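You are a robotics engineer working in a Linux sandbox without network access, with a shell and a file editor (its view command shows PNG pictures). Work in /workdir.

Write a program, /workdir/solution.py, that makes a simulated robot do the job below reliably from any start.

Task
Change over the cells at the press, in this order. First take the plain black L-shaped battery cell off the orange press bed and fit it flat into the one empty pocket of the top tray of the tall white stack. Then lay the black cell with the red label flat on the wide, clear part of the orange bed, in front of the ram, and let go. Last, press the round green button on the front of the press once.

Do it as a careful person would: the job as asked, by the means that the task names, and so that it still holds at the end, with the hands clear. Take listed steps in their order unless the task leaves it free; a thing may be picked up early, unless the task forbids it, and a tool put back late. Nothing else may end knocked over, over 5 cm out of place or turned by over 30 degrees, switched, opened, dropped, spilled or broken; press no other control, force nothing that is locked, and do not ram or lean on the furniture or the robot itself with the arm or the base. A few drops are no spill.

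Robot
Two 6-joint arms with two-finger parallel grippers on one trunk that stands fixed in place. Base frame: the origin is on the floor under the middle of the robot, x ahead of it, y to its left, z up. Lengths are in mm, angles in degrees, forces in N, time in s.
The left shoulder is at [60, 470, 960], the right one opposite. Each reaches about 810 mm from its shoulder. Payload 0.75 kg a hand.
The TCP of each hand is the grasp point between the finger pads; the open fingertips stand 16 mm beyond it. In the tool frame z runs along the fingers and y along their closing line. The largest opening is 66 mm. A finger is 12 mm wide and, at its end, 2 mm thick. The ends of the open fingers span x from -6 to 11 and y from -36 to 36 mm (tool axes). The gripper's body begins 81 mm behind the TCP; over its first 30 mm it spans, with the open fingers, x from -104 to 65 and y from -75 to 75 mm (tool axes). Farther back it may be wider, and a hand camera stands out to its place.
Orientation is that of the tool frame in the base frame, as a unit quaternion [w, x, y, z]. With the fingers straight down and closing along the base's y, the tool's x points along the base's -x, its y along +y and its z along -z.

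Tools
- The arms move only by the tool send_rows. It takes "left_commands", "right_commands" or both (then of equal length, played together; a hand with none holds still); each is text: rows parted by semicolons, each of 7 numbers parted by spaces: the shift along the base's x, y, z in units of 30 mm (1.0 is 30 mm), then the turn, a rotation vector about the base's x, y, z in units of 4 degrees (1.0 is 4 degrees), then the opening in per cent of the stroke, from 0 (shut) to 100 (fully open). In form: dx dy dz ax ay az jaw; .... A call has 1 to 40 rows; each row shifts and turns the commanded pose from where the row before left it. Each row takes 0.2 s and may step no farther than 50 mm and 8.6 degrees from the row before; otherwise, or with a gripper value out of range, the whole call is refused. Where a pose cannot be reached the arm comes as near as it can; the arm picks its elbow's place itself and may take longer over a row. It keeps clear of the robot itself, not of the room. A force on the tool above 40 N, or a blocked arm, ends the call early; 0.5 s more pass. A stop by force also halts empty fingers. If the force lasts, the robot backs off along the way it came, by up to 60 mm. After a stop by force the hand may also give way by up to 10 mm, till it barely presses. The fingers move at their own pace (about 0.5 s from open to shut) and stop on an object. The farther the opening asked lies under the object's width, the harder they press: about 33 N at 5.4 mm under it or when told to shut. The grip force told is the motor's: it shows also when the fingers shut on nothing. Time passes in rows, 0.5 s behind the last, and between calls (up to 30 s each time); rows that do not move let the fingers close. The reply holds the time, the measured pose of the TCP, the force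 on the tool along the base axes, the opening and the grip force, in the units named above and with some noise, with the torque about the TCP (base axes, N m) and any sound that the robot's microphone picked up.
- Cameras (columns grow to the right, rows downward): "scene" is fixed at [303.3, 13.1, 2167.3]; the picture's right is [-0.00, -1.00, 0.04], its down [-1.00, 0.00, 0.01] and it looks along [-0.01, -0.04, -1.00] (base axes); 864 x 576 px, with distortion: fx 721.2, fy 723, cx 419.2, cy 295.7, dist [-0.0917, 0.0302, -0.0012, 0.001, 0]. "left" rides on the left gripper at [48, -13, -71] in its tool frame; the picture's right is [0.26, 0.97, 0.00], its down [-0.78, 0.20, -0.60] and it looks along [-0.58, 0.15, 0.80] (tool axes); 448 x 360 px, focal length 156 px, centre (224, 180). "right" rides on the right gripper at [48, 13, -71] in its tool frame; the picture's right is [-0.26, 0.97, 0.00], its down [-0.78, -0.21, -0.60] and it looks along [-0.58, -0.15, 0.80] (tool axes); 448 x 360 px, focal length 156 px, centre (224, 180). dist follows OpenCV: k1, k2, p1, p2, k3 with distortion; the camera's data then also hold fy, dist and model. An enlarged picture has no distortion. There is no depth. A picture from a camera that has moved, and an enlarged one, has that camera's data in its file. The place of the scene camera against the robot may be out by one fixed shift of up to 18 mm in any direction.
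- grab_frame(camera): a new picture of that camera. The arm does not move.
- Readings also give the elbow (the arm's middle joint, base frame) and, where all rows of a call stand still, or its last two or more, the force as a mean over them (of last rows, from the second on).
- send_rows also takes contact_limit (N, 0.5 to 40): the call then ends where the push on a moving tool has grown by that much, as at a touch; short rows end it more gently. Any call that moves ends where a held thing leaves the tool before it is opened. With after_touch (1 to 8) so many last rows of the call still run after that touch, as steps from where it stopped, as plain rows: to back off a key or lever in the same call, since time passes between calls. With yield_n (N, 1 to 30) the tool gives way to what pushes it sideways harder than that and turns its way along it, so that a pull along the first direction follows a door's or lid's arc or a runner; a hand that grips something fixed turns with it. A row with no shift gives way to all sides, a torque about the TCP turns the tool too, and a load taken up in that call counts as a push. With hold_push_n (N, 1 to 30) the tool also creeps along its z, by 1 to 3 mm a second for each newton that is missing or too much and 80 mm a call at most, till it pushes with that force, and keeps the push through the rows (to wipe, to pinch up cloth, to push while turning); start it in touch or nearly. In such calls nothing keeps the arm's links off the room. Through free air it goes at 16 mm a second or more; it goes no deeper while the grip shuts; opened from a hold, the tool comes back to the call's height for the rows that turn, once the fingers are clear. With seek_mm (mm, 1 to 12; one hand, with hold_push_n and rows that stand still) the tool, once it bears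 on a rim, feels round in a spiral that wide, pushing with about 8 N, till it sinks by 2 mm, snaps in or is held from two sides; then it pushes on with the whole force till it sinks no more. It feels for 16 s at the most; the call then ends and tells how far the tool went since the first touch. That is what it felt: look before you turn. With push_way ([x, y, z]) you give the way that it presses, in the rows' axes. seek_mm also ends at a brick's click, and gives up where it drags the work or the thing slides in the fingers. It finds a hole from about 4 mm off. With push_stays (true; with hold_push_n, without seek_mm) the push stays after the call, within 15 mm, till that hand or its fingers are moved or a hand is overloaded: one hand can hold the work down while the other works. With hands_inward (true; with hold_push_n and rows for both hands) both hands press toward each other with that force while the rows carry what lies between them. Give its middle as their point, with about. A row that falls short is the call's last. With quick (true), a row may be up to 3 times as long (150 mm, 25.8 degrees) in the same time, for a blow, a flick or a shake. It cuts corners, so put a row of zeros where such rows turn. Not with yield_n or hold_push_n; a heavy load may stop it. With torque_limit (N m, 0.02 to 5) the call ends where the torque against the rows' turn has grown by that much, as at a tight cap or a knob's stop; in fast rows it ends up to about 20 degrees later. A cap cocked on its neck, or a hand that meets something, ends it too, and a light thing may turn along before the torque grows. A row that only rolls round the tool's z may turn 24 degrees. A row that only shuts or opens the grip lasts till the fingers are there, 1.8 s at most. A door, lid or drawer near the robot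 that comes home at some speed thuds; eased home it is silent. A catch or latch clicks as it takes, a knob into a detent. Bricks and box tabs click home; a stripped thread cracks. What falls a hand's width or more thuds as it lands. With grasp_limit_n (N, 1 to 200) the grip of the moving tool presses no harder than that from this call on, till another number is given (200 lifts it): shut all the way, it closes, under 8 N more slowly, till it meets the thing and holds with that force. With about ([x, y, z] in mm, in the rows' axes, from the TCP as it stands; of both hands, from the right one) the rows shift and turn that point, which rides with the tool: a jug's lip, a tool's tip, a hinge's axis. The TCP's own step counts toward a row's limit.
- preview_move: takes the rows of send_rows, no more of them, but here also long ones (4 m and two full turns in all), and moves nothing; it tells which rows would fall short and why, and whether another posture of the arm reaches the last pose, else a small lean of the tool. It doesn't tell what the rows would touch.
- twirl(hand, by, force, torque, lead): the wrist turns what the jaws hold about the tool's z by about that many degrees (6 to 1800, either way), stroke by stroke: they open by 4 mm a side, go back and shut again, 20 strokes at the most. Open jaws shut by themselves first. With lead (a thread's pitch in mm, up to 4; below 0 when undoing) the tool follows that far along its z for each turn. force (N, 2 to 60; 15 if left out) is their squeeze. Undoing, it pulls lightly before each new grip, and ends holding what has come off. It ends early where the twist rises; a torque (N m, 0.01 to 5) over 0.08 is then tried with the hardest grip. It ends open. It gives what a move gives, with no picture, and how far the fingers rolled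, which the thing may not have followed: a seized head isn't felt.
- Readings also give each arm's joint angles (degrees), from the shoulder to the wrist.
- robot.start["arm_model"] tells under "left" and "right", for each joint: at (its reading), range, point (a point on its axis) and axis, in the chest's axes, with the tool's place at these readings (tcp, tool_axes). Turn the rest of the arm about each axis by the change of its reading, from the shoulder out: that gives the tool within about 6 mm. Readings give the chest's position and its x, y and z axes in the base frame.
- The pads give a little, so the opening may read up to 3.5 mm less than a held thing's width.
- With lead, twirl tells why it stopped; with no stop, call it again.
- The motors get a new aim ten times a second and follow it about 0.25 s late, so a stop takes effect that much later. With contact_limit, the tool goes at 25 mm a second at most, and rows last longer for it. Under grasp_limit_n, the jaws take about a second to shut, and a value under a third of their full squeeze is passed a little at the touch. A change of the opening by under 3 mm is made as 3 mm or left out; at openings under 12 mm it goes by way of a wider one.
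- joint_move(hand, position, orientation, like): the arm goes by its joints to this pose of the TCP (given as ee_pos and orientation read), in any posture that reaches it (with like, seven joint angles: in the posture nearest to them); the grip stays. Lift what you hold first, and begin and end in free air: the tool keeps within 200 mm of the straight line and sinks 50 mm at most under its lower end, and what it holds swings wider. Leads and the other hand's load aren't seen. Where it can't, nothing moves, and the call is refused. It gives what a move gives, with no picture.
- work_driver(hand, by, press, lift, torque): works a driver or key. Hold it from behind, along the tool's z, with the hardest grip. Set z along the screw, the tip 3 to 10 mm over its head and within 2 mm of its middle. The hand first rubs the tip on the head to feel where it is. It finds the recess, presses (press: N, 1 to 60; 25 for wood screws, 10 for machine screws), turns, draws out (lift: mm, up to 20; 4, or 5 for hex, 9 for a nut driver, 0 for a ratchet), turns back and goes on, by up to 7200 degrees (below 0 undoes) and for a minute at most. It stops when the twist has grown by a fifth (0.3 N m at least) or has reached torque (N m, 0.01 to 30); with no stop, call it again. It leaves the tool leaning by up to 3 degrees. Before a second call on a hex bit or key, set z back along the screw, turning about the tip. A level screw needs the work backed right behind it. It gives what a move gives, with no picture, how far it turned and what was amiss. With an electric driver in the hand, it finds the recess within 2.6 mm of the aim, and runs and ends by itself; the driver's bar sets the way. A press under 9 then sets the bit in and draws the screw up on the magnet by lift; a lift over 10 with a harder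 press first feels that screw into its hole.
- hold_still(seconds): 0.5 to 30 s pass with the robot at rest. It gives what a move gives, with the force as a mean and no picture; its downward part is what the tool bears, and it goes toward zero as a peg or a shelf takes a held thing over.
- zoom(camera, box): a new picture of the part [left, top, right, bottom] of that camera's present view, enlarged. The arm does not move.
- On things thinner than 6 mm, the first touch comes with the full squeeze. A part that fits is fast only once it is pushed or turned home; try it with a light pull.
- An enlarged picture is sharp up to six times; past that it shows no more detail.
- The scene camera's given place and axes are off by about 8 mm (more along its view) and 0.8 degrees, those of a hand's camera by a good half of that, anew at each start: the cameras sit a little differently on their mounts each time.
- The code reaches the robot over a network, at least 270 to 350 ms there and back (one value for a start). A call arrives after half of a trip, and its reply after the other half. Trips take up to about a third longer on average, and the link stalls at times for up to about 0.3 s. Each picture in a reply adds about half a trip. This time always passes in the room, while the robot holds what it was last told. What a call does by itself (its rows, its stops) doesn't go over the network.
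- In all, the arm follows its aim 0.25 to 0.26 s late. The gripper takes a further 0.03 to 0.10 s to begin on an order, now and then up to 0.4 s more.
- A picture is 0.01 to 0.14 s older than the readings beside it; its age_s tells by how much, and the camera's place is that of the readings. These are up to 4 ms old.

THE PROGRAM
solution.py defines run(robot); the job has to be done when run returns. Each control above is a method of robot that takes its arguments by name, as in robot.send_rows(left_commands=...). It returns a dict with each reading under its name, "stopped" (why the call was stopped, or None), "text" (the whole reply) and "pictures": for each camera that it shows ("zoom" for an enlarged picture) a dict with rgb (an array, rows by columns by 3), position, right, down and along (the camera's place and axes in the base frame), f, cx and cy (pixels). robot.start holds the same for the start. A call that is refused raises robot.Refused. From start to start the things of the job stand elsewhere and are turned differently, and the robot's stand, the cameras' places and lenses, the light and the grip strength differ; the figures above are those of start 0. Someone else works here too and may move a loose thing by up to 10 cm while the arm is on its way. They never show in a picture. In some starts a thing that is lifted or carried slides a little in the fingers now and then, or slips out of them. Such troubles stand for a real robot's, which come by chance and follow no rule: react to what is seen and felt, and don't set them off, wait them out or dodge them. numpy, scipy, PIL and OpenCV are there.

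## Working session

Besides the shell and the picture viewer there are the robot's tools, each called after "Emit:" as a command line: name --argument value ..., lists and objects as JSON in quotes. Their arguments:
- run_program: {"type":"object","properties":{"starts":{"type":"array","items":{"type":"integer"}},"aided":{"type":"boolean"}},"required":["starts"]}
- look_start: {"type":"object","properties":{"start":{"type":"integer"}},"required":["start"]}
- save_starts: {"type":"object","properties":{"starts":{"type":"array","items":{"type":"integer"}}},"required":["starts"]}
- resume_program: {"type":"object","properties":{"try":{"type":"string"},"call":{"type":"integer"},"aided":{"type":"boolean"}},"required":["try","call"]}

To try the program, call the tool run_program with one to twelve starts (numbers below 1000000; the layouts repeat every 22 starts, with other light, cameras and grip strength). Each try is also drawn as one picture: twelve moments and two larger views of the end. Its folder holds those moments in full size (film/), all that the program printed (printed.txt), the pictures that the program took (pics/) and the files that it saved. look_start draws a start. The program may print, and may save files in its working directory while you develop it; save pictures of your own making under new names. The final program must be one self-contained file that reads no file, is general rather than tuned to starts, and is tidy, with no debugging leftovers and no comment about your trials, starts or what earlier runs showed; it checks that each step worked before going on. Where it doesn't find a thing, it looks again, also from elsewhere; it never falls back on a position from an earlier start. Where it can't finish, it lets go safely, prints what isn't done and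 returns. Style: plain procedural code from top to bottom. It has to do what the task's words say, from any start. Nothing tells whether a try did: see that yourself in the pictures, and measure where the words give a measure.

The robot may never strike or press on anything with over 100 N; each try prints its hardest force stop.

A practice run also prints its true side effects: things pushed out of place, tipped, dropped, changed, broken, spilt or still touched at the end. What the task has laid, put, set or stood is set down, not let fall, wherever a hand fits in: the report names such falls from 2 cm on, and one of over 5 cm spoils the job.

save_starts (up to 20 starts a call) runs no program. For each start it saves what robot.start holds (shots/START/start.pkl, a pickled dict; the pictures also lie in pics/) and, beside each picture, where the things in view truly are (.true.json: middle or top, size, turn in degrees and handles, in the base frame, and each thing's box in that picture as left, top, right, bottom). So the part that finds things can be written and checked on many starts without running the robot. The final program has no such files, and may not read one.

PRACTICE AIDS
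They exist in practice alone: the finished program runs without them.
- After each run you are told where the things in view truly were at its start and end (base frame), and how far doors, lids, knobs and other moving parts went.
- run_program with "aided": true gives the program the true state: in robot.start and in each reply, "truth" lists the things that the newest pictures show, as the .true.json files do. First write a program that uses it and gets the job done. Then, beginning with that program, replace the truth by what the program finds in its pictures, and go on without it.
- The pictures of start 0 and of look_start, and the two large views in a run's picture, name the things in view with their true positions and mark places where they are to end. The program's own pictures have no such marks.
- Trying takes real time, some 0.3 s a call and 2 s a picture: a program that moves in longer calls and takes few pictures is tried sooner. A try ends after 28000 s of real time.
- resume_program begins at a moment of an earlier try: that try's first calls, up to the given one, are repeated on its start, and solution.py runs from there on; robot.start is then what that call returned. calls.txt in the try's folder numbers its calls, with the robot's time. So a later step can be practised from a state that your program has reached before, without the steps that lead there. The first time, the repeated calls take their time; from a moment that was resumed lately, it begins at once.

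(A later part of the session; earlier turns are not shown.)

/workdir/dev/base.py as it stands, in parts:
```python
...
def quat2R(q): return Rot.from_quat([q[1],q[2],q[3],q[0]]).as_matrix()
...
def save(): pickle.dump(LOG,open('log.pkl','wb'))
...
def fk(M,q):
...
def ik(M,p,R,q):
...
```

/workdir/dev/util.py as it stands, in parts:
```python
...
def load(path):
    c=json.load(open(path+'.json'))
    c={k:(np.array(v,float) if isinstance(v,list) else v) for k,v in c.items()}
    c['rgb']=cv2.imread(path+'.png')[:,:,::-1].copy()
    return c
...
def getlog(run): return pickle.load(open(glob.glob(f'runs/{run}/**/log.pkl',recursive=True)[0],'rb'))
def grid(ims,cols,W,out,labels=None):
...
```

```bash
cd /workdir; cat > dev/t2.py <<'E'
from util import *
from base import fk,ik,J,quat2R
np.set_printoptions(precision=2,suppress=True,linewidth=200)
for run in ('006_start0','006_start3'):
    M,q00,D=pickle.load(open(f'runs/{run}/id.pkl','rb'))
    QM=[];QC=[]
    for k,d in enumerate(D):
        r=d['r'];qr=np.array(r['left_joint angles'])[J]
        QM.append(ik(M,np.array(r['left_ee_pos']),quat2R(r['left_orientation']),qr))
        QC.append(ik(M,d['p'],d['R'],qr))
    QM=np.array(QM);QC=np.array(QC);E=QC-QM;dq=np.diff(QM,axis=0,prepend=QM[:1])
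    print(run,'first',E[0],E[1],D[0]['p']-D[0]['r']['left_ee_pos'])
    for j in range(6):
        s=''
        for nm,rg in (('stair',slice(2,31)),('rnd',slice(40,None))):
            e=E[rg,j];d=dq[rg,j]
            up=e[d>.12];dn=e[d<-.12]
            s+=f' | {nm} up {up.mean():.2f} sd {up.std():.2f} dn {dn.mean():.2f} sd {dn.std():.2f} half {(up.mean()-dn.mean())/2:.2f} mid {(up.mean()+dn.mean())/2:.2f}'
        print(j,s)
    print((QM-QM[2])[2:31].T)
    # regress rnd on own sign, and other joints' signs
    for j in range(6):
        rg=np.where(np.abs(dq[40:,j])>.12)[0]+40
        A=np.c_[np.ones(len(rg)),np.clip(dq[rg]/.15,-1,1),dq[rg,j]]
        x=np.linalg.lstsq(A,E[rg,j],rcond=None)[0]
        print(j,x,(A@x-E[rg,j]).std().round(2))
E
python3 dev/t2.py
```

```text
006_start0 first [-0.06 -1.28  0.64 -0.17 -0.69 -0.18] [ 0.74  0.09  1.67 -1.42 -2.44  0.8 ] [-0.5  1.8  6.3]
0  | stair up 0.71 sd 0.05 dn 0.33 sd 0.07 half 0.19 mid 0.52 | rnd up 0.76 sd 0.15 dn 0.34 sd 0.11 half 0.21 mid 0.55
1  | stair up 0.21 sd 0.11 dn -2.17 sd 0.11 half 1.19 mid -0.98 | rnd up 0.02 sd 0.75 dn -2.16 sd 0.08 half 1.09 mid -1.07
2  | stair up 1.62 sd 0.13 dn 0.65 sd 0.00 half 0.49 mid 1.13 | rnd up 1.25 sd 0.39 dn 0.72 sd 0.35 half 0.27 mid 0.99
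3  | stair up -1.12 sd 0.08 dn -1.33 sd 0.14 half 0.10 mid -1.22 | rnd up -1.04 sd 0.17 dn -1.38 sd 0.18 half 0.17 mid -1.21
4  | stair up -1.81 sd 0.15 dn -2.33 sd 0.19 half 0.26 mid -2.07 | rnd up -1.78 sd 0.29 dn -2.20 sd 0.23 half 0.21 mid -1.99
5  | stair up 0.75 sd 0.09 dn 0.57 sd 0.20 half 0.09 mid 0.66 | rnd up 0.93 sd 0.20 dn 0.56 sd 0.18 half 0.19 mid 0.75
[[ 0.   -0.02  0.44  0.84  0.78  1.24  1.51  1.75  1.93  1.97  1.97  1.97  1.98  1.97  1.96  1.6   1.3   1.17  1.06  0.65  0.47  0.04 -0.15 -0.24 -0.5  -0.92 -1.16 -1.19 -1.2 ]
 [ 0.    0.13  0.33  0.55  0.66  0.88  1.1   1.48  1.88  1.93  1.9   1.92  1.93  1.95  2.03  1.97  2.03  1.92  2.    1.99  1.96  1.91  1.61  1.45  1.32  0.89  0.5   0.47  0.44]
 [ 0.    0.1   0.01  0.08  0.18  0.15  0.06 -0.   -0.44 -0.53 -0.5  -0.56 -0.58 -0.61 -0.49 -0.4  -0.49 -0.41 -0.28 -0.15 -0.08 -0.11  0.28  0.36  0.48  0.8   1.23  1.29  1.31]
 [ 0.    0.33  0.4   0.59  1.04  1.09  1.4   1.69  1.88  1.88  1.88  1.87  1.87  1.76  1.58  1.55  1.55  0.75  0.53  0.43  0.21  0.19 -0.1  -0.66 -0.65 -0.95 -1.24 -1.24 -1.24]
 [ 0.   -0.06  0.17  0.24  0.21  0.59  0.83  1.11  1.62  1.66  1.67  1.7   1.71  1.71  1.03  1.14  1.06  0.87  0.53  0.17 -0.01  0.08 -0.51 -0.63 -0.73 -1.02 -1.46 -1.47 -1.47]
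 [ 0.    0.01  0.45  0.99  0.86  1.3   1.54  1.81  1.97  2.01  2.01  1.86  1.87  1.87  1.86  1.52  1.22  1.21  1.13  0.65  0.49  0.15 -0.08 -0.55 -0.65 -1.02 -1.21 -1.24 -1.25]]
0 [ 0.57  0.14 -0.01 -0.04  0.01  0.03  0.    0.03] 0.12
1 [-1.06  0.04  0.93  0.23  0.05  0.07  0.02  0.25] 0.52
2 [ 0.99  0.08 -0.11  0.23 -0.11 -0.1  -0.04  0.04] 0.33
3 [-1.23 -0.05 -0.01  0.06  0.09  0.01  0.02  0.07] 0.15
4 [-2.   -0.09  0.07  0.03  0.01  0.26  0.11  0.  ] 0.21
5 [ 0.76 -0.01 -0.03  0.01 -0.01  0.07  0.1   0.07] 0.18
006_start3 first [-0.07 -1.29  0.91 -0.43 -0.7  -0.18] [ 0.42  0.25  1.51 -1.31 -2.31  0.52] [-1.1  3.1  4.4]
0  | stair up 0.75 sd 0.07 dn 0.46 sd 0.09 half 0.14 mid 0.60 | rnd up 0.72 sd 0.15 dn 0.38 sd 0.14 half 0.17 mid 0.55
1  | stair up 0.18 sd 0.09 dn -2.04 sd 0.05 half 1.11 mid -0.93 | rnd up -0.32 sd 0.75 dn -2.12 sd 0.09 half 0.90 mid -1.22
2  | stair up 1.59 sd 0.11 dn 0.77 sd 0.30 half 0.41 mid 1.18 | rnd up 1.68 sd 0.23 dn 1.00 sd 0.21 half 0.34 mid 1.34
3  | stair up -1.10 sd 0.05 dn -1.31 sd 0.13 half 0.11 mid -1.21 | rnd up -1.08 sd 0.14 dn -1.37 sd 0.16 half 0.15 mid -1.23
4  | stair up -2.02 sd 0.11 dn -2.39 sd 0.18 half 0.18 mid -2.20 | rnd up -2.15 sd 0.26 dn -2.44 sd 0.22 half 0.14 mid -2.29
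5  | stair up 0.88 sd 0.23 dn 0.74 sd 0.20 half 0.07 mid 0.81 | rnd up 0.93 sd 0.29 dn 0.60 sd 0.20 half 0.16 mid 0.77
[[ 0.   -0.09  0.07  0.44  0.57  0.95  1.15  1.31  1.74  1.71  1.76  1.77  1.78  1.79  1.35  1.22  1.08  0.85  0.45  0.09 -0.1  -0.4  -0.66 -0.87 -1.06 -1.27 -1.69 -1.7  -1.72]
 [ 0.    0.28  0.5   0.5   0.78  1.2   1.37  1.47  1.86  1.92  1.88  1.9   1.92  1.96  2.02  2.04  1.94  2.06  2.02  1.99  1.98  1.86  1.69  1.41  1.16  0.81  0.72  0.7   0.68]
 [ 0.   -0.    0.06  0.04  0.04 -0.12 -0.21 -0.2  -0.46 -0.61 -0.58 -0.67 -0.72 -0.78 -0.91 -0.93 -0.69 -0.76 -0.46 -0.34 -0.31 -0.1   0.09  0.27  0.35  0.77  0.88  0.88  0.88]
 [ 0.    0.17  0.4   0.41  0.88  1.06  1.27  1.59  1.61  1.72  1.64  1.64  1.64  1.64  1.74  1.33  0.95  0.68  0.46  0.44  0.1  -0.1  -0.28 -0.45 -1.11 -1.07 -1.16 -1.16 -1.16]
 [ 0.    0.    0.24  0.25  0.55  1.12  1.2   1.27  1.71  1.82  1.69  1.76  1.79  1.81  1.81  1.51  0.92  0.95  0.53  0.45  0.36 -0.01 -0.29 -0.47 -0.59 -1.24 -1.4  -1.39 -1.36]
 [ 0.   -0.12  0.15  0.35  0.48  1.31  1.38  1.48  2.    1.95  2.01  2.03  2.04  2.05  1.43  1.37  1.29  1.04  0.67  0.31  0.19 -0.48 -0.78 -0.96 -1.17 -1.38 -1.78 -1.79 -1.82]]
0 [ 0.56  0.06  0.   -0.06 -0.02  0.   -0.03  0.07] 0.13
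1 [-1.33  0.52  0.52  0.17  0.04 -0.17  0.19  0.96] 0.38
2 [ 1.31  0.09  0.08  0.37 -0.07 -0.01 -0.07 -0.01] 0.19
3 [-1.24 -0.02  0.03  0.02  0.1  -0.04 -0.02  0.04] 0.14
4 [-2.3  -0.05 -0.08  0.12  0.    0.08  0.02  0.05] 0.2
5 [ 0.76 -0.04 -0.03 -0.03 -0.02 -0.05  0.1   0.04] 0.23
```

```bash
cd /workdir; cat > dev/t3.py <<'E'
from util import *
from base import fk,ik,J,quat2R
np.set_printoptions(precision=2,suppress=True,linewidth=200)
M,q00,D=pickle.load(open(f'runs/006_start0/id.pkl','rb'))
q=np.array(D[2]['r']['left_joint angles'])[J];print(q)
p,R,Jc=fk(M,q)
print(Jc)
print(Jc@np.array([.55,-.98,1.13,-1.22,-2.07,.66]))
for k in (0,1,2,14,30,60,78):
    d=D[k];r=d['r']
    print(k,d['p']-r['left_ee_pos'],Rot.from_matrix(d['R']@quat2R(r['left_orientation']).T).as_rotvec(degrees=True),r['clock'])
E
python3 dev/t3.py; head -4 runs/006_start0/calls.txt | cut -c1-300
```

```text
[ 36.3  18.5  80.7   1.2  81.6 -53.8]
[[-4.66  0.25 -3.48 -2.03 -2.82  0.  ]
 [-6.22 -0.19  2.56 -2.79  2.05  0.  ]
 [-0.   -7.77 -5.12  0.07  0.05 -0.  ]
 [ 0.    0.59  0.59 -0.8   0.59  0.02]
 [ 0.    0.81  0.81  0.58  0.81  0.01]
 [-1.    0.   -0.    0.16 -0.02  1.  ]]
[ 1.56 -1.2   1.64 -0.14 -2.26 -0.04]
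0 [-0.5  1.8  6.3] [-0.69 -1.15 -0.11] 1.7
1 [ 0.4 -1.4 -9.4] [ 0.73 -1.38 -0.16] 5.1
2 [-0.  -1.8 -8.2] [ 0.49 -1.3  -0.08] 6.0
14 [ 1.5  -3.72 -4.81] [ 0.12 -1.6   0.1 ] 19.1
30 [2.58 0.33 8.37] [-0.59 -3.25 -0.15] 35.4
60 [ 2.48 -0.16  8.62] [-1.13 -2.76  0.53] 74.7
78 [ 2.78 -3.71  4.01] [-0.43 -2.74  0.02] 99.3
1 1.7 s send_rows
2 5.1 s send_rows
3 6.0 s send_rows
4 6.3 s zoom
```

```bash
cd /workdir; cat > dev/vis0.py <<'E'
import numpy as np, cv2
from scipy.spatial.transform import Rotation as Rot
def pose(R=np.eye(3),p=(0,0,0)):
    T=np.eye(4);T[:3,:3]=R;T[:3,3]=p;return T
def apply(T,P): return np.asarray(P,float)@T[:3,:3].T+T[:3,3]
inv=np.linalg.inv
def campose(c): return pose(Rot.from_matrix(np.c_[c['right'],c['down'],c['along']]).as_matrix(),c['position'])
def toolpose(r,h):
    q=r[h+'_orientation'];return pose(Rot.from_quat([*q[1:],q[0]]).as_matrix(),r[h+'_ee_pos'])
def pix(c,Q):
    z=np.maximum(Q[...,2:],1.)
    return Q[...,:2]/z*c['f']+[c['cx']-.5,c['cy']-.5]
def sample(im,uv): return cv2.remap(im,uv[...,0].astype(np.float32),uv[...,1].astype(np.float32),cv2.INTER_LINEAR,borderMode=cv2.BORDER_REPLICATE)
def find_edges(im,u,n,reach):
    s=np.arange(-reach-1.5,reach+1.6,.5)
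    t=n[:,::-1]*[1,-1]
    prof=sum(sample(im,u[:,None]+k*t[:,None]+s[None,:,None]*n[:,None]) for k in(-1,0,1))/3
    g=prof[:,4:]-prof[:,:-4]; s=s[2:-2]
    k=np.argmax(g[:,1:-1],1)+1;i=np.arange(len(u))
    a,b,c=g[i,k-1],g[i,k],g[i,k+1]
    d=s[k]+.25*np.clip((a-c)/np.minimum(a-2*b+c,-1e-6),-2,2)
    return d,b*(b>=a)*(b>=c)
E
cat > dev/t4.py <<'E'
from util import *
from vis0 import *
from scipy.optimize import least_squares
np.set_printoptions(precision=2,suppress=True,linewidth=200)
Ls=[getlog('005_start7'),getlog('005_start2')]
l=Ls[0][13];Tc=inv(toolpose(l['r'],'left'))@campose(l['pic']);print(Tc)
np.save('dev/mountL.npy',Tc)
def tri(obs):
    def f(x):
        return np.concatenate([pix(Ls[0][i]['pic'],apply(inv(Tc),[x[0],s*(x[1]+Ls[0][i]['r']['left_grip_width']/2),x[2]]))-uv for i,s,uv in obs])
    r=least_squares(f,[0,0,16.]);print(r.x,r.fun);return r.x
B=tri([(13,-1,(121,126)),(13,1,(269,163)),(8,-1,(100,84)),(8,1,(320,138))])
C=tri([(13,-1,(105,209)),(13,1,(244,241)),(8,-1,(100,110)),(8,1,(310,162))])
ims=[cv2.resize(Ls[0][i]['pic']['rgb'],None,fx=2,fy=2,interpolation=cv2.INTER_CUBIC) for i in (8,10)]
ims=[(255*(i/255.)**.6).astype(np.uint8) for i in ims]
grid(ims,2,896,'v/a.png')
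E
python3 dev/t4.py
```

```text
[[  0.25  -0.78  -0.58  46.87]
 [  0.97   0.2    0.15 -11.93]
 [  0.    -0.6    0.8  -70.63]
 [  0.     0.     0.     1.  ]]
[-4.14  3.84 44.41] [  4.86   1.68  20.23   4.34  25.62   5.21 -13.29  -4.83]
[-16.28   3.61  42.68] [  5.41   0.16  20.17   3.2   22.91   9.91 -14.39  -2.73]
```

```bash
cd /workdir; python3 - <<'E'
import sys;sys.path.insert(0,'dev')
from util import *
from vis0 import *
np.set_printoptions(precision=3,suppress=True,linewidth=200)
for run in('005_start7','005_start2'):
  L=getlog(run)
  for i in range(7,14):
    l=L[i];print(i,l['r']['left_grip_width'],l['pic']['f'],l['pic']['cx'],l['pic']['cy'],(inv(toolpose(l['r'],'left'))@campose(l['pic']))[:3,3])
for i in range(8):
    s=pickle.load(open(f'shots/{i}/start.pkl','rb'))
    o=[]
    for h in('left','right'):
        T=inv(toolpose(s,h))@campose(s['pictures'][h]);o+=[T[:3,3],T[:3,2]]
    print(o)
E
```

```text
7 66.0 156.3 224.0 180.0 [ 47.3 -11.9 -70.7]
8 66.0 312.7 224.0 180.0 [ 47.533 -11.666 -70.516]
9 49.9 312.7 224.0 180.0 [ 47.234 -12.067 -70.699]
10 33.0 312.7 224.0 180.0 [ 47.367 -11.733 -70.5  ]
11 16.9 312.7 224.0 180.0 [ 47.165 -12.034 -70.25 ]
12 0.0 312.7 224.0 180.0 [ 46.834 -11.968 -70.583]
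13 16.1 875.5 218.4 336.8 [ 46.869 -11.934 -70.633]
7 65.9 156.3 224.0 180.0 [ 48.4   -11.899 -70.482]
8 65.9 312.7 224.0 180.0 [ 48.4   -11.9   -70.582]
9 50.0 312.7 224.0 180.0 [ 48.6   -11.3   -70.474]
10 32.9 312.7 224.0 180.0 [ 48.967 -11.738 -70.429]
11 15.9 312.7 224.0 180.0 [ 48.635 -11.673 -70.314]
12 0.0 312.7 224.0 180.0 [ 48.684 -12.069 -70.624]
13 15.9 875.5 218.4 336.8 [ 48.534 -11.963 -70.5  ]
[array([ 48.524, -14.193, -70.656]), array([-0.577,  0.153,  0.803]), array([ 47.448,  11.581, -70.688]), array([-0.578, -0.151,  0.802])]
[array([ 48.348, -11.689, -70.783]), array([-0.577,  0.154,  0.802]), array([ 49.383,  13.072, -70.789]), array([-0.576, -0.153,  0.803])]
[array([ 47.123, -12.054, -70.468]), array([-0.577,  0.152,  0.802]), array([ 48.136,  13.99 , -70.46 ]), array([-0.577, -0.155,  0.802])]
[array([ 47.465, -11.552, -70.566]), array([-0.577,  0.152,  0.802]), array([ 48.883,  13.535, -70.616]), array([-0.578, -0.152,  0.802])]
[array([ 47.937, -13.989, -70.562]), array([-0.576,  0.154,  0.803]), array([ 46.724,  12.593, -70.65 ]), array([-0.576, -0.152,  0.803])]
[array([ 47.298, -13.285, -70.853]), array([-0.576,  0.153,  0.803]), array([ 47.454,  13.332, -70.319]), array([-0.575, -0.154,  0.803])]
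[array([ 47.699, -11.889, -70.537]), array([-0.578,  0.154,  0.802]), array([ 48.824,  13.894, -70.551]), array([-0.577, -0.153,  0.802])]
[array([ 47.34 , -13.584, -70.862]), array([-0.578,  0.152,  0.802]), array([ 46.84 ,  12.969, -70.606]), array([-0.575, -0.153,  0.803])]
```

View /workdir/v/a.png

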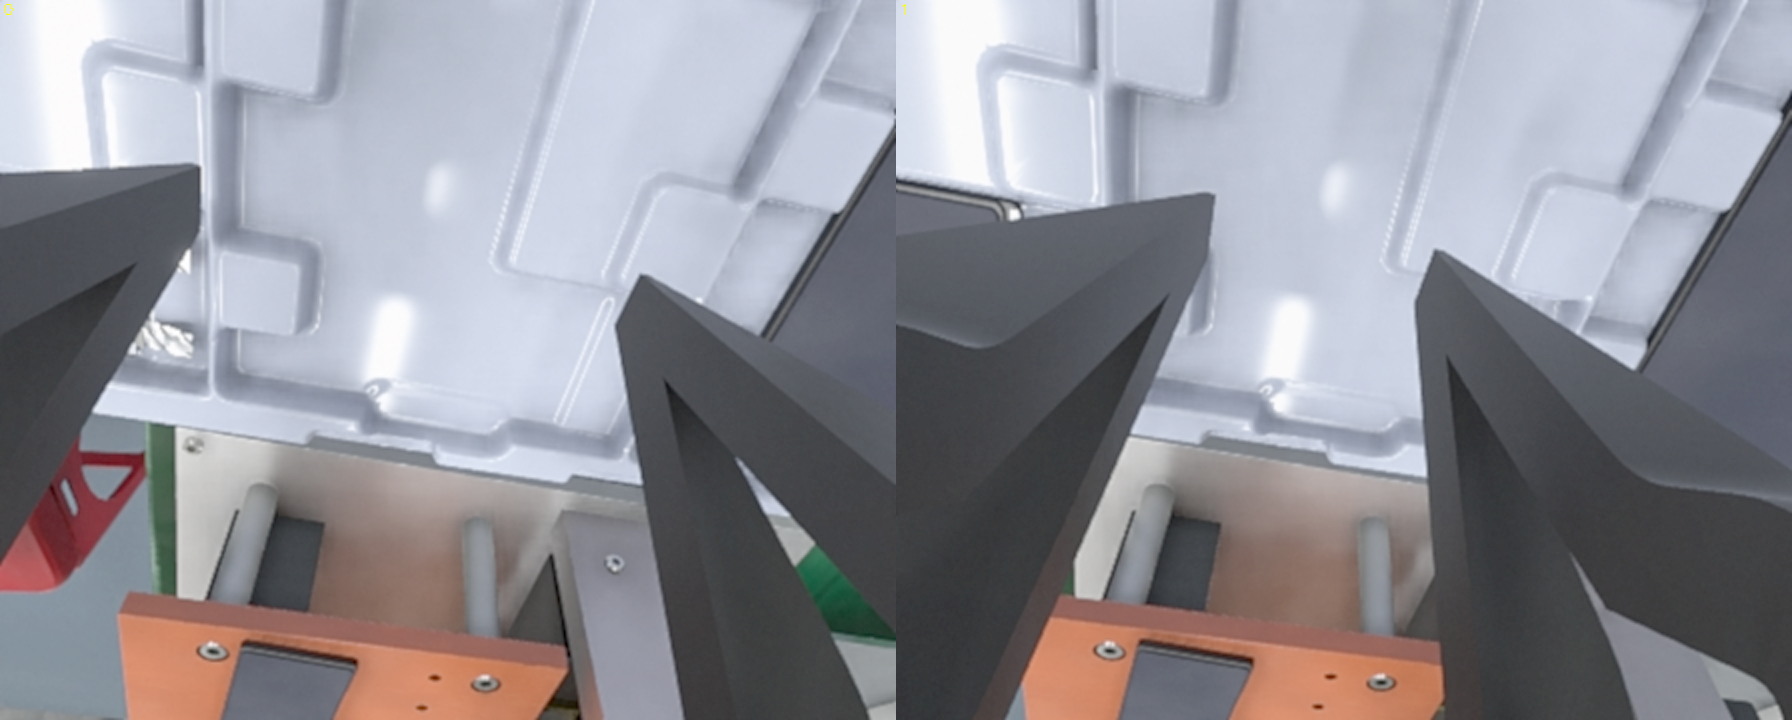

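```bash
cd /workdir; cat > dev/t4.py <<'E'
from util import *
from vis0 import *
from scipy.optimize import least_squares
np.set_printoptions(precision=2,suppress=True,linewidth=200)
Ls=[getlog('005_start7'),getlog('005_start2')]
def mount(l,h='left'): return inv(toolpose(l['r'],h))@campose(l['pic'])
# shape: A(3) B(3) C(3) dA(2) dC(2)
def segs(sh,w):
    A,B,C=sh[0:3],sh[3:6],sh[6:9];dA=np.r_[sh[9:11],-1];dC=np.r_[sh[11:13],-1]
    X=[];Tn=[];N=[]
    for s in(-1,1):
        m=np.array([1,s,1.]);o=np.array([0,w/2,0])
        for P,D,ts,n in((A,dA,np.linspace(1.5,22,14),[1,1,0]),(B,C-B,np.linspace(.2,.8,8),[0,-1,1]),(C,dC,np.linspace(2,30,14),[-1,-1,0])):
            for t in ts: X.append((P+t*D+o)*m);Tn.append(D*m/np.linalg.norm(D));N.append(np.array(n)*m)
    return np.array(X),np.array(Tn),np.array(N,float)
def delta(x): return pose(Rot.from_rotvec(x[3:],degrees=True).as_matrix(),x[:3])
def Tcam(M,x):
    T=M.copy();T[:3,3]+=x[:3];T[:3,:3]=Rot.from_rotvec(x[3:],degrees=True).as_matrix()@M[:3,:3];return T
def measure(c,T,sh,w,reach):
    X,Tn,N=segs(sh,w);Ti=inv(T)
    u=pix(c,apply(Ti,X));t=pix(c,apply(Ti,X+Tn))-u;t/=np.linalg.norm(t,axis=1)[:,None];n=t[:,::-1]*[1,-1]
    n*=np.sign(np.sum(n*(pix(c,apply(Ti,X+N))-u),1))[:,None]
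    im=c['rgb'].astype(np.float32).mean(2)
    d,g=find_edges(im,u,n,reach)
    return u+d[:,None]*n,n,g
sh=np.array([9,1.5,16,9,0,16,-3,0,16,.35,.3,-.15,0.])
fr=[(k,Ls[k][i]) for k in(0,1) for i in(8,9,10,11)]+[(k,Ls[k][13]) for k in (0,1)]
M=[mount(Ls[k][9]) for k in(0,1)]
x=np.zeros((2,6));x[0,1]=4
for it,reach in enumerate((20,12,8,4,3,2,2)):
    obs=[measure(l['pic'],Tcam(M[k],x[k]),sh,l['r']['left_grip_width'],int(reach*(l['pic']['f']/312))) for k,l in fr]
    def f(v):
        sh=v[:13];x=v[13:].reshape(2,6);o=[]
        for (k,l),(e,n,g) in zip(fr,obs):
            X,_,_=segs(sh,l['r']['left_grip_width'])
            o.append((g>40)*np.sum((pix(l['pic'],apply(inv(Tcam(M[k],x[k])),X))-e)*n,1)*312/l['pic']['f'])
        return np.concatenate(o+[x[:,:3].ravel()/4,x[:,3:].ravel()/.3,[(sh[2]-sh[5])*3,(sh[8]-sh[5])*3,(sh[0]-sh[3])*3,sh[12]*20,(sh[4]-sh[7])*3,(sh[5]-16)*10,(sh[3]+sh[6]-6)*10]])
    r=least_squares(f,np.r_[sh,x.ravel()],loss='cauchy',f_scale=max(.5,reach/4));sh=r.x[:13];x=r.x[13:].reshape(2,6)
    print(sh,np.median(np.abs(r.fun[r.fun!=0])))
print(x)
ims=[]
for k,l in [fr[0],fr[2],fr[7],fr[8]]:
    im=l['pic']['rgb'].copy();X,_,_=segs(sh,l['r']['left_grip_width'])
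    for u in pix(l['pic'],apply(inv(Tcam(M[k],x[k])),X)): cv2.circle(im,tuple(np.round(u*16).astype(int)),16,(255,0,0),-1,cv2.LINE_AA,4)
    ims.append(im)
grid(ims,4,448,'v/a.png');np.save('dev/sh.npy',sh)
E
python3 dev/t4.py
```

```text
[ 8.42  1.1  15.73  8.39 -0.26 16.   -2.39  0.27 15.88  0.23  0.46 -0.3   0.07] 0.41214876616429585
[ 7.89  2.09 16.    7.87 -0.03 16.   -1.87 -0.05 16.04  0.2   0.44 -0.35  0.09] 0.15260208186908567
[ 7.9   1.95 16.    7.88 -0.03 16.   -1.88 -0.06 15.97  0.2   0.45 -0.35  0.09] 0.14600662336918385
[ 7.87  2.06 16.    7.86 -0.01 16.   -1.86 -0.07 15.94  0.2   0.44 -0.36  0.1 ] 0.13038974301026832
[ 7.86  2.09 16.    7.85 -0.01 16.   -1.85 -0.08 15.93  0.2   0.44 -0.36  0.1 ] 0.12521665271412913
[ 7.86  2.11 16.    7.86 -0.01 16.   -1.86 -0.07 15.93  0.2   0.44 -0.36  0.1 ] 0.11718535271915646
[ 7.86  2.11 16.    7.85 -0.01 16.   -1.85 -0.07 15.93  0.2   0.44 -0.36  0.1 ] 0.11917265492755189
[[-1.37  5.51  1.18  0.47 -0.1   0.18]
 [-5.72 -2.06  3.67 -0.45  0.11 -0.13]]
```

View /workdir/v/a.png

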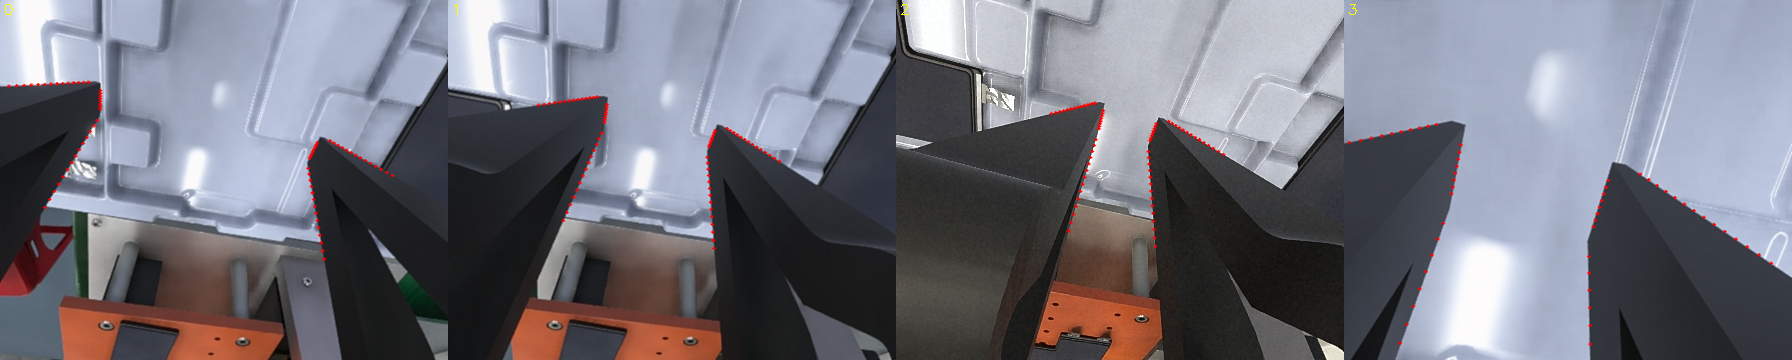

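```bash
cd /workdir; cat >> dev/vis0.py <<'E'
def yawed(a,p=(0,0,0)): return pose(Rot.from_euler('z',a,degrees=True).as_matrix(),p)
def step(x): return pose(Rot.from_rotvec(x[3:],degrees=True).as_matrix(),x[:3])
def hull_mask(c,Tm,w,grow=3):
    F=np.array([[7.9,0,16],[7.9,2.1,16],[-1.9,0,16],[-1.9,2.1,16],[16,22,-27],[16,0,-27],[18,34,-32],[-18,0,-27],[-18,30,-27],[22,36,-62],[22,0,-62],[-24,0,-62],[-24,36,-62]])
    m=np.zeros(c['rgb'].shape[:2],np.uint8)
    for s in(-1,1):
        u=pix(c,apply(inv(Tm),(F+[0,w/2,0])*[1,s,1]))
        cv2.fillConvexPoly(m,cv2.convexHull(np.clip(u,-5e3,5e3).astype(np.int32)),1)
    return cv2.dilate(m,np.ones((2*grow+1,2*grow+1),np.uint8))
CELL=np.array([[-49,-30.5],[49,-30.5],[49,28.5],[11,28.5],[11,4.5],[-49,4.5]])
def outline(poly,gap=2.5,end=3):
    X=[];N=[];I=[]
    for k,(a,b) in enumerate(zip(poly,np.roll(poly,-1,0))):
        L=np.linalg.norm(b-a);t=(b-a)/L
        for s in np.linspace(end,L-end,int((L-2*end)/gap)+1): X.append([*(a+s*t),0]);N.append([t[1],-t[0],0]);I.append(k)
    return np.array(X),np.array(N),np.array(I)
def normals(c,T,X,N):
    u=pix(c,apply(T,X));t=pix(c,apply(T,X+np.cross([0,0,1],N)))-u;t/=np.linalg.norm(t,axis=1)[:,None];n=t[:,::-1]*[1,-1]
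    k=np.sum(n*(pix(c,apply(T,X+N))-u),1)
    return u,n*np.sign(k)[:,None],np.abs(k)
E
cat > dev/t5.py <<'E'
from util import *
from vis0 import *
from scipy.optimize import least_squares
np.set_printoptions(precision=2,suppress=True,linewidth=200)
X0,N0,I0=outline(CELL)
offs=[(0,99),(0,-99),(-124,99),(-124,0),(-124,-99)]
X=np.vstack([X0+[*o,0] for o in offs]);N=np.tile(N0,(5,1));I=np.tile(I0,5);K=np.repeat(np.arange(5),len(X0))
def fit(c,T,mask,reaches=(14,10,6,4,3,2)):
    im=c['rgb'].astype(np.float32).mean(2)
    for reach in reaches:
        eye=inv(T)[:3,3]
        tan=np.sum((eye-X)*N,1)/(eye[2]-4)
        Xs=X+[0,0,3]
        u,n,k=normals(c,T,Xs,N)
        d,g=find_edges(im,u,n,reach)
        e=u+d[:,None]*n
        ok=(u>4).all(1)&(u<[443,355]).all(1)&(sample(mask,u[None])[0]==0)&(g>35)&(apply(T,Xs)[:,2]>20)
        use=ok&((tan<.25)|(reach>5))&(I!=2)
        f=lambda x: np.sum((pix(c,apply(T@step(x),Xs[use]))-e[use])*n[use],1)
        r=least_squares(f,np.zeros(6),loss='cauchy',f_scale=max(.3,reach/4));T=T@step(r.x)
    u,n,k=normals(c,T,Xs,N);d,g=find_edges(im,u,n,5)
    return T,r.fun,(ok&(g>35),tan,d/k,u)
if __name__=='__main__':
  R=[]
  for run,y in(('006_start0',201),('006_start3',251),('005_start7',201),('005_start2',251)):
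    W=yawed(-88.7,(429,y,860));E=np.eye(4);print(run)
    for l in getlog(run):
        if l['tag']!='tray' or l['cam']!='left':continue
        c=l['pic'];Tc=campose(c);Tt=toolpose(l['r'],'left');Tm=inv(Tt)@Tc
        mask=hull_mask(c,Tm,l['r']['left_grip_width'],9)
        best=None
        for dx in ((0,0),(10,0),(-10,0),(0,10),(0,-10)):
            T,res,dg=fit(c,inv(Tc)@pose(p=(*dx,0))@W,mask)
            sc=(np.abs(res)<.5).sum()
            if best is None or sc>best[0]:best=(sc,T,res,dg)
        sc,T,res,dg=best
        Ttrue=W@inv(T)@inv(Tm)
        print(sc,len(res),np.median(np.abs(res)).round(2),Tt[:3,3],'dp',Ttrue[:3,3]-Tt[:3,3],'dr',Rot.from_matrix(Ttrue[:3,:3]@Tt[:3,:3].T).as_rotvec(degrees=True))
        ok,tan,d,u=dg;R.append(np.c_[I,tan,d,X[:,:2]-np.array(offs)[K]][ok])
  np.save('dev/R.npy',np.vstack(R))
E
python3 dev/t5.py
```

```text
006_start0
135 159 0.19 [416.  202.8 978.2] dp [ 5.94  3.78 -0.08] dr [ 2.93 -0.78 -6.01]
112 140 0.17 [400.2 187.9 966.3] dp [ 3.73  4.28 -1.06] dr [ 2.58 -1.61 -6.22]
120 146 0.16 [414.  198.9 963.4] dp [ 6.89  3.99 -0.5 ] dr [ 2.78 -0.47 -6.06]
132 165 0.24 [423.5 214.1 968. ] dp [ 6.48  3.67 -0.12] dr [ 2.92 -0.45 -6.03]
118 139 0.16 [400.2 189.1 967.2] dp [ 4.05  4.17 -0.91] dr [ 2.6 -1.5 -6.2]
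137 162 0.2 [423.4 215.  967.7] dp [ 5.86  3.82 -0.01] dr [ 2.86 -0.58 -6.04]
141 156 0.17 [417.5 204.6 979.1] dp [6.22 3.74 0.04] dr [ 3.   -0.64 -5.93]
129 153 0.19 [400.9 201.1 966.5] dp [ 6.83  3.87 -0.41] dr [ 2.7  -0.55 -6.12]
141 169 0.2 [414.9 218.2 962. ] dp [5.95 4.17 0.19] dr [ 2.51 -0.54 -6.05]
139 160 0.2 [416.2 207.3 963.6] dp [6.53 4.19 0.08] dr [ 2.75 -0.58 -6.06]
128 156 0.19 [411.  210.1 956. ] dp [ 6.39  4.   -0.34] dr [ 2.58 -0.57 -6.14]
129 152 0.21 [411.8 207.4 954. ] dp [ 6.71  3.81 -0.31] dr [ 2.8  -0.51 -6.14]
116 136 0.16 [418.  198.1 971. ] dp [ 6.81  4.74 -0.44] dr [ 2.64 -0.56 -5.99]
123 136 0.18 [407.1 187.3 961.7] dp [ 2.96  3.53 -0.92] dr [ 2.85 -1.89 -6.17]
129 150 0.21 [414.2 202.1 963.3] dp [ 6.58  3.24 -0.33] dr [ 3.19 -0.49 -6.11]
123 149 0.15 [398.5 198.5 965.7] dp [ 6.56  4.75 -0.25] dr [ 2.27 -0.68 -6.11]
006_start3
120 138 0.14 [414.  250.5 978.1] dp [-5.38 -2.4   1.98] dr [-0.88 -2.77 -0.91]
112 143 0.25 [401.3 237.  967.4] dp [-3.84 -1.07  2.56] dr [-1.75 -2.41 -0.78]
103 117 0.15 [414.7 250.5 965.3] dp [-3.79 -2.98  1.81] dr [-0.53 -2.34 -0.92]
124 137 0.2 [423.1 264.3 968.6] dp [-2.66 -3.74  2.34] dr [-0.08 -1.95 -0.98]
111 144 0.28 [402.  236.6 967.1] dp [-3.26 -0.35  2.76] dr [-2.   -2.31 -0.71]
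121 140 0.22 [423.7 263.3 969.3] dp [-2.14 -3.79  2.32] dr [ 0.01 -1.81 -0.97]
112 136 0.18 [418.7 253.2 980.4] dp [-2.06 -4.18  2.22] dr [-0.13 -1.75 -0.92]
97 117 0.16 [400.8 249.8 968.2] dp [-1.44 -2.13  2.4 ] dr [-0.94 -1.68 -0.79]
129 155 0.18 [414.3 268.  963. ] dp [-2.12 -3.58  1.82] dr [-0.23 -1.87 -0.95]
108 128 0.15 [417.2 254.6 964.8] dp [-2.37 -3.59  1.96] dr [-0.21 -1.84 -0.91]
115 126 0.16 [411.9 257.9 955.5] dp [-2.   -3.67  1.8 ] dr [-0.13 -1.75 -0.87]
111 125 0.15 [412.1 255.6 956.7] dp [-2.05 -3.74  1.96] dr [-0.03 -1.78 -0.93]
107 132 0.1 [419.4 246.3 971.4] dp [-0.78 -1.56  2.19] dr [-1.18 -1.42 -0.72]
104 131 0.24 [408.4 236.7 963.6] dp [-4.03 -0.78  2.64] dr [-1.8  -2.48 -0.68]
107 123 0.16 [413.8 252.8 964.7] dp [-2.34 -3.74  2.22] dr [-0.12 -1.95 -0.89]
117 135 0.14 [398.9 247.3 965.7] dp [-4.9  -2.72  1.53] dr [-0.8  -2.87 -0.94]
005_start7
172 194 0.19 [ 416.7  200.6 1060.4] dp [ 5.41  2.48 -0.08] dr [ 0.4  -0.49 -0.44]
127 134 0.11 [ 415.9  200.1 1003.4] dp [ 5.42 -1.06 -1.29] dr [ 1.52 -0.47 -0.74]
104 117 0.12 [415.4 201.9 963.3] dp [ 4.91 -0.84 -1.36] dr [ 1.47 -0.62 -0.96]
84 92 0.15 [415.8 200.8 928. ] dp [ 4.08 -1.69 -1.42] dr [ 1.71 -0.88 -1.15]
58 59 0.05 [415.4 200.7 908.2] dp [ 4.99 -1.12 -1.26] dr [ 1.02 -0.55 -1.19]
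152 197 0.22 [416.9 198.3 993.8] dp [1.5  5.86 0.27] dr [ 0.82 -0.99 -0.87]
155 183 0.25 [415.7 232.4 990.7] dp [-3.48  2.08 -1.26] dr [ 1.83 -1.03 -0.71]
125 150 0.23 [413.6 233.  915.4] dp [-4.98  2.72 -1.14] dr [ 1.5  -1.37 -1.19]
005_start2
168 212 0.27 [ 416.   250.7 1060.5] dp [-7.47 -6.35 -1.8 ] dr [-4.65 -0.66  0.73]
141 169 0.18 [ 415.7  250.6 1007.8] dp [-4.5  -5.07 -1.88] dr [-5.35 -0.16  1.36]
89 97 0.06 [415.8 250.7 956.8] dp [-9.31 -8.03 -3.51] dr [-3.94 -1.86  1.51]
71 72 0.08 [416.  251.3 927.2] dp [-8.33 -8.32 -3.  ] dr [-3.85 -1.78  1.81]
49 49 0.05 [415.3 251.2 908.5] dp [-21.53  -8.34  -7.27] dr [-3.93 -6.72  1.94]
153 235 0.28 [417.3 247.6 994.6] dp [-0.47 -4.49 -2.06] dr [-3.71  0.25  1.19]
130 196 0.28 [414.3 282.5 991.4] dp [-5.05 -2.55 -2.87] dr [-3.41 -0.09  1.03]
125 156 0.22 [415.3 283.1 917.2] dp [-2.49  0.9  -2.87] dr [-3.88  0.37  2.38]
```

```bash
cd /workdir; cat > dev/t6.py <<'E'
from t5 import *
R=np.load('dev/R.npy')
bins=[-3,-1.5,-1,-.6,-.3,0,.3,.6,1,1.5,3]
for e in range(6):
    print(e,' '.join('%5.2f(%4.2f)'%(np.median(v),np.median(np.abs(v-np.median(v)))) if len(v)>8 else '     -     ' for v in [R[(R[:,0]==e)&(R[:,1]>a)&(R[:,1]<=b),2] for a,b in zip(bins,bins[1:])]))
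W=yawed(-88.7,(429,251,860));ims=[]
for l in [getlog('006_start3')[i] for i in (3,4)]:
    c=l['pic'];Tc=campose(c);Tt=toolpose(l['r'],'left');Tm=inv(Tt)@Tc
    mask=hull_mask(c,Tm,l['r']['left_grip_width'],9)
    T,res,(ok,tan,d,u)=fit(c,inv(Tc)@W,mask)
    im=cv2.resize(c['rgb']//(1+mask[...,None]),None,fx=3,fy=3,interpolation=cv2.INTER_CUBIC)[:640]
    for a,t,dd,uu in zip(ok,tan,d,u):
        if a: cv2.circle(im,tuple(np.round((uu*3+1)*16).astype(int)),24,(0,0,255) if t>.25 else (0,255,0) if abs(dd)<.4 else (255,0,0),-1,cv2.LINE_AA,4)
    ims.append(im)
grid(ims,1,1344,'v/a.png')
E
python3 dev/t6.py
```

```text
0      -       0.04(0.07)  0.03(0.17)  0.10(0.18)  0.34(0.19)  1.43(0.12)  1.78(0.18)  1.83(0.40)      -           -     
1      -           -           -      -0.12(0.25)  0.01(0.11)  0.05(0.12)  0.80(0.29)  1.32(0.26)      -           -     
2      -       0.76(0.18) -0.09(0.31) -0.60(0.27) -0.73(0.12) -0.95(0.48) -0.36(0.23)      -           -           -     
3      -       1.03(0.19)  1.23(0.69) -0.04(0.11)  2.13(0.64)  1.63(0.35)  1.85(0.24)      -           -           -     
4      -       0.01(0.07)  0.10(0.12)  0.19(0.23)  0.76(0.22)  0.26(0.19)  1.48(0.30)  1.10(0.33)      -           -     
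5 -0.94(0.19) -0.15(0.30) -0.09(0.26) -0.28(0.19)  0.19(0.16)  0.31(0.10)      -           -           -           -     
```

View /workdir/v/a.png

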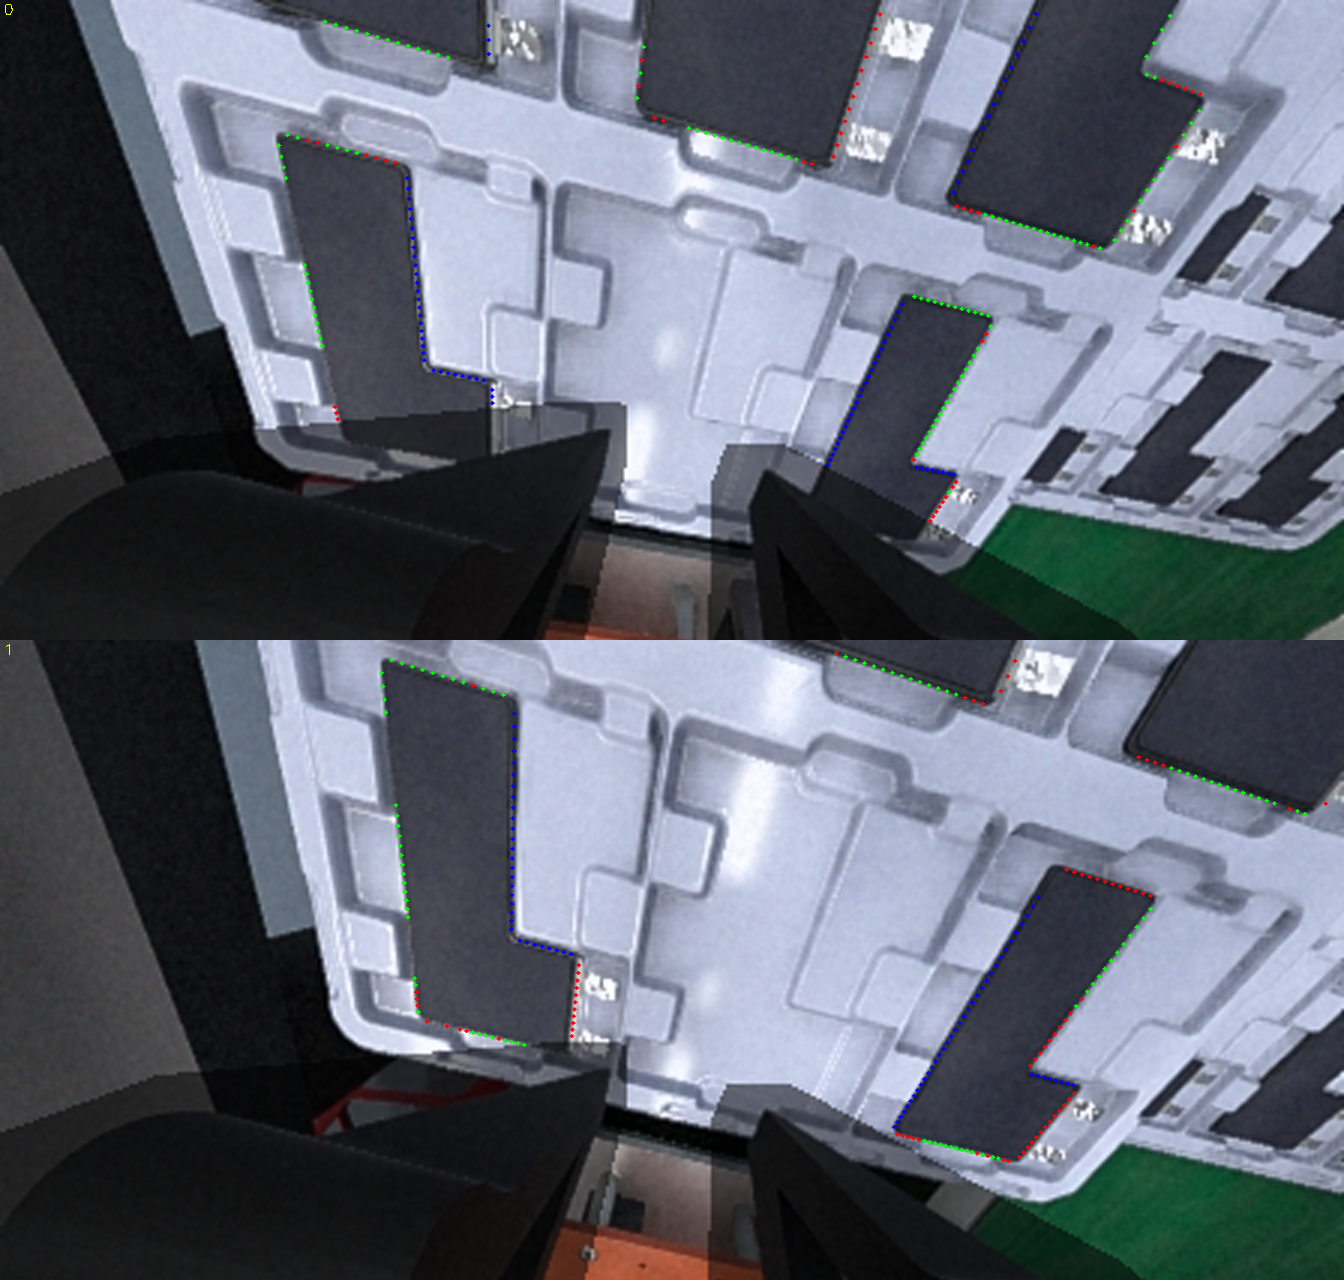

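```bash
cd /workdir; cat > dev/t7.py <<'E'
from util import *
a=getlog('005_start7')[0]['pic'];b=getlog('005_start2')[0]['pic']
ims=[]
for c in (a,b):
    im=c['rgb'].copy()
    for x in range(0,864,100):
        for y in range(0,576,100):
            cv2.circle(im,(x,y),2,(255,0,255),-1)
    ims.append(im)
grid(ims,2,864,'v/a.png')
E
python3 dev/t7.py
```

```text
(no output)
```

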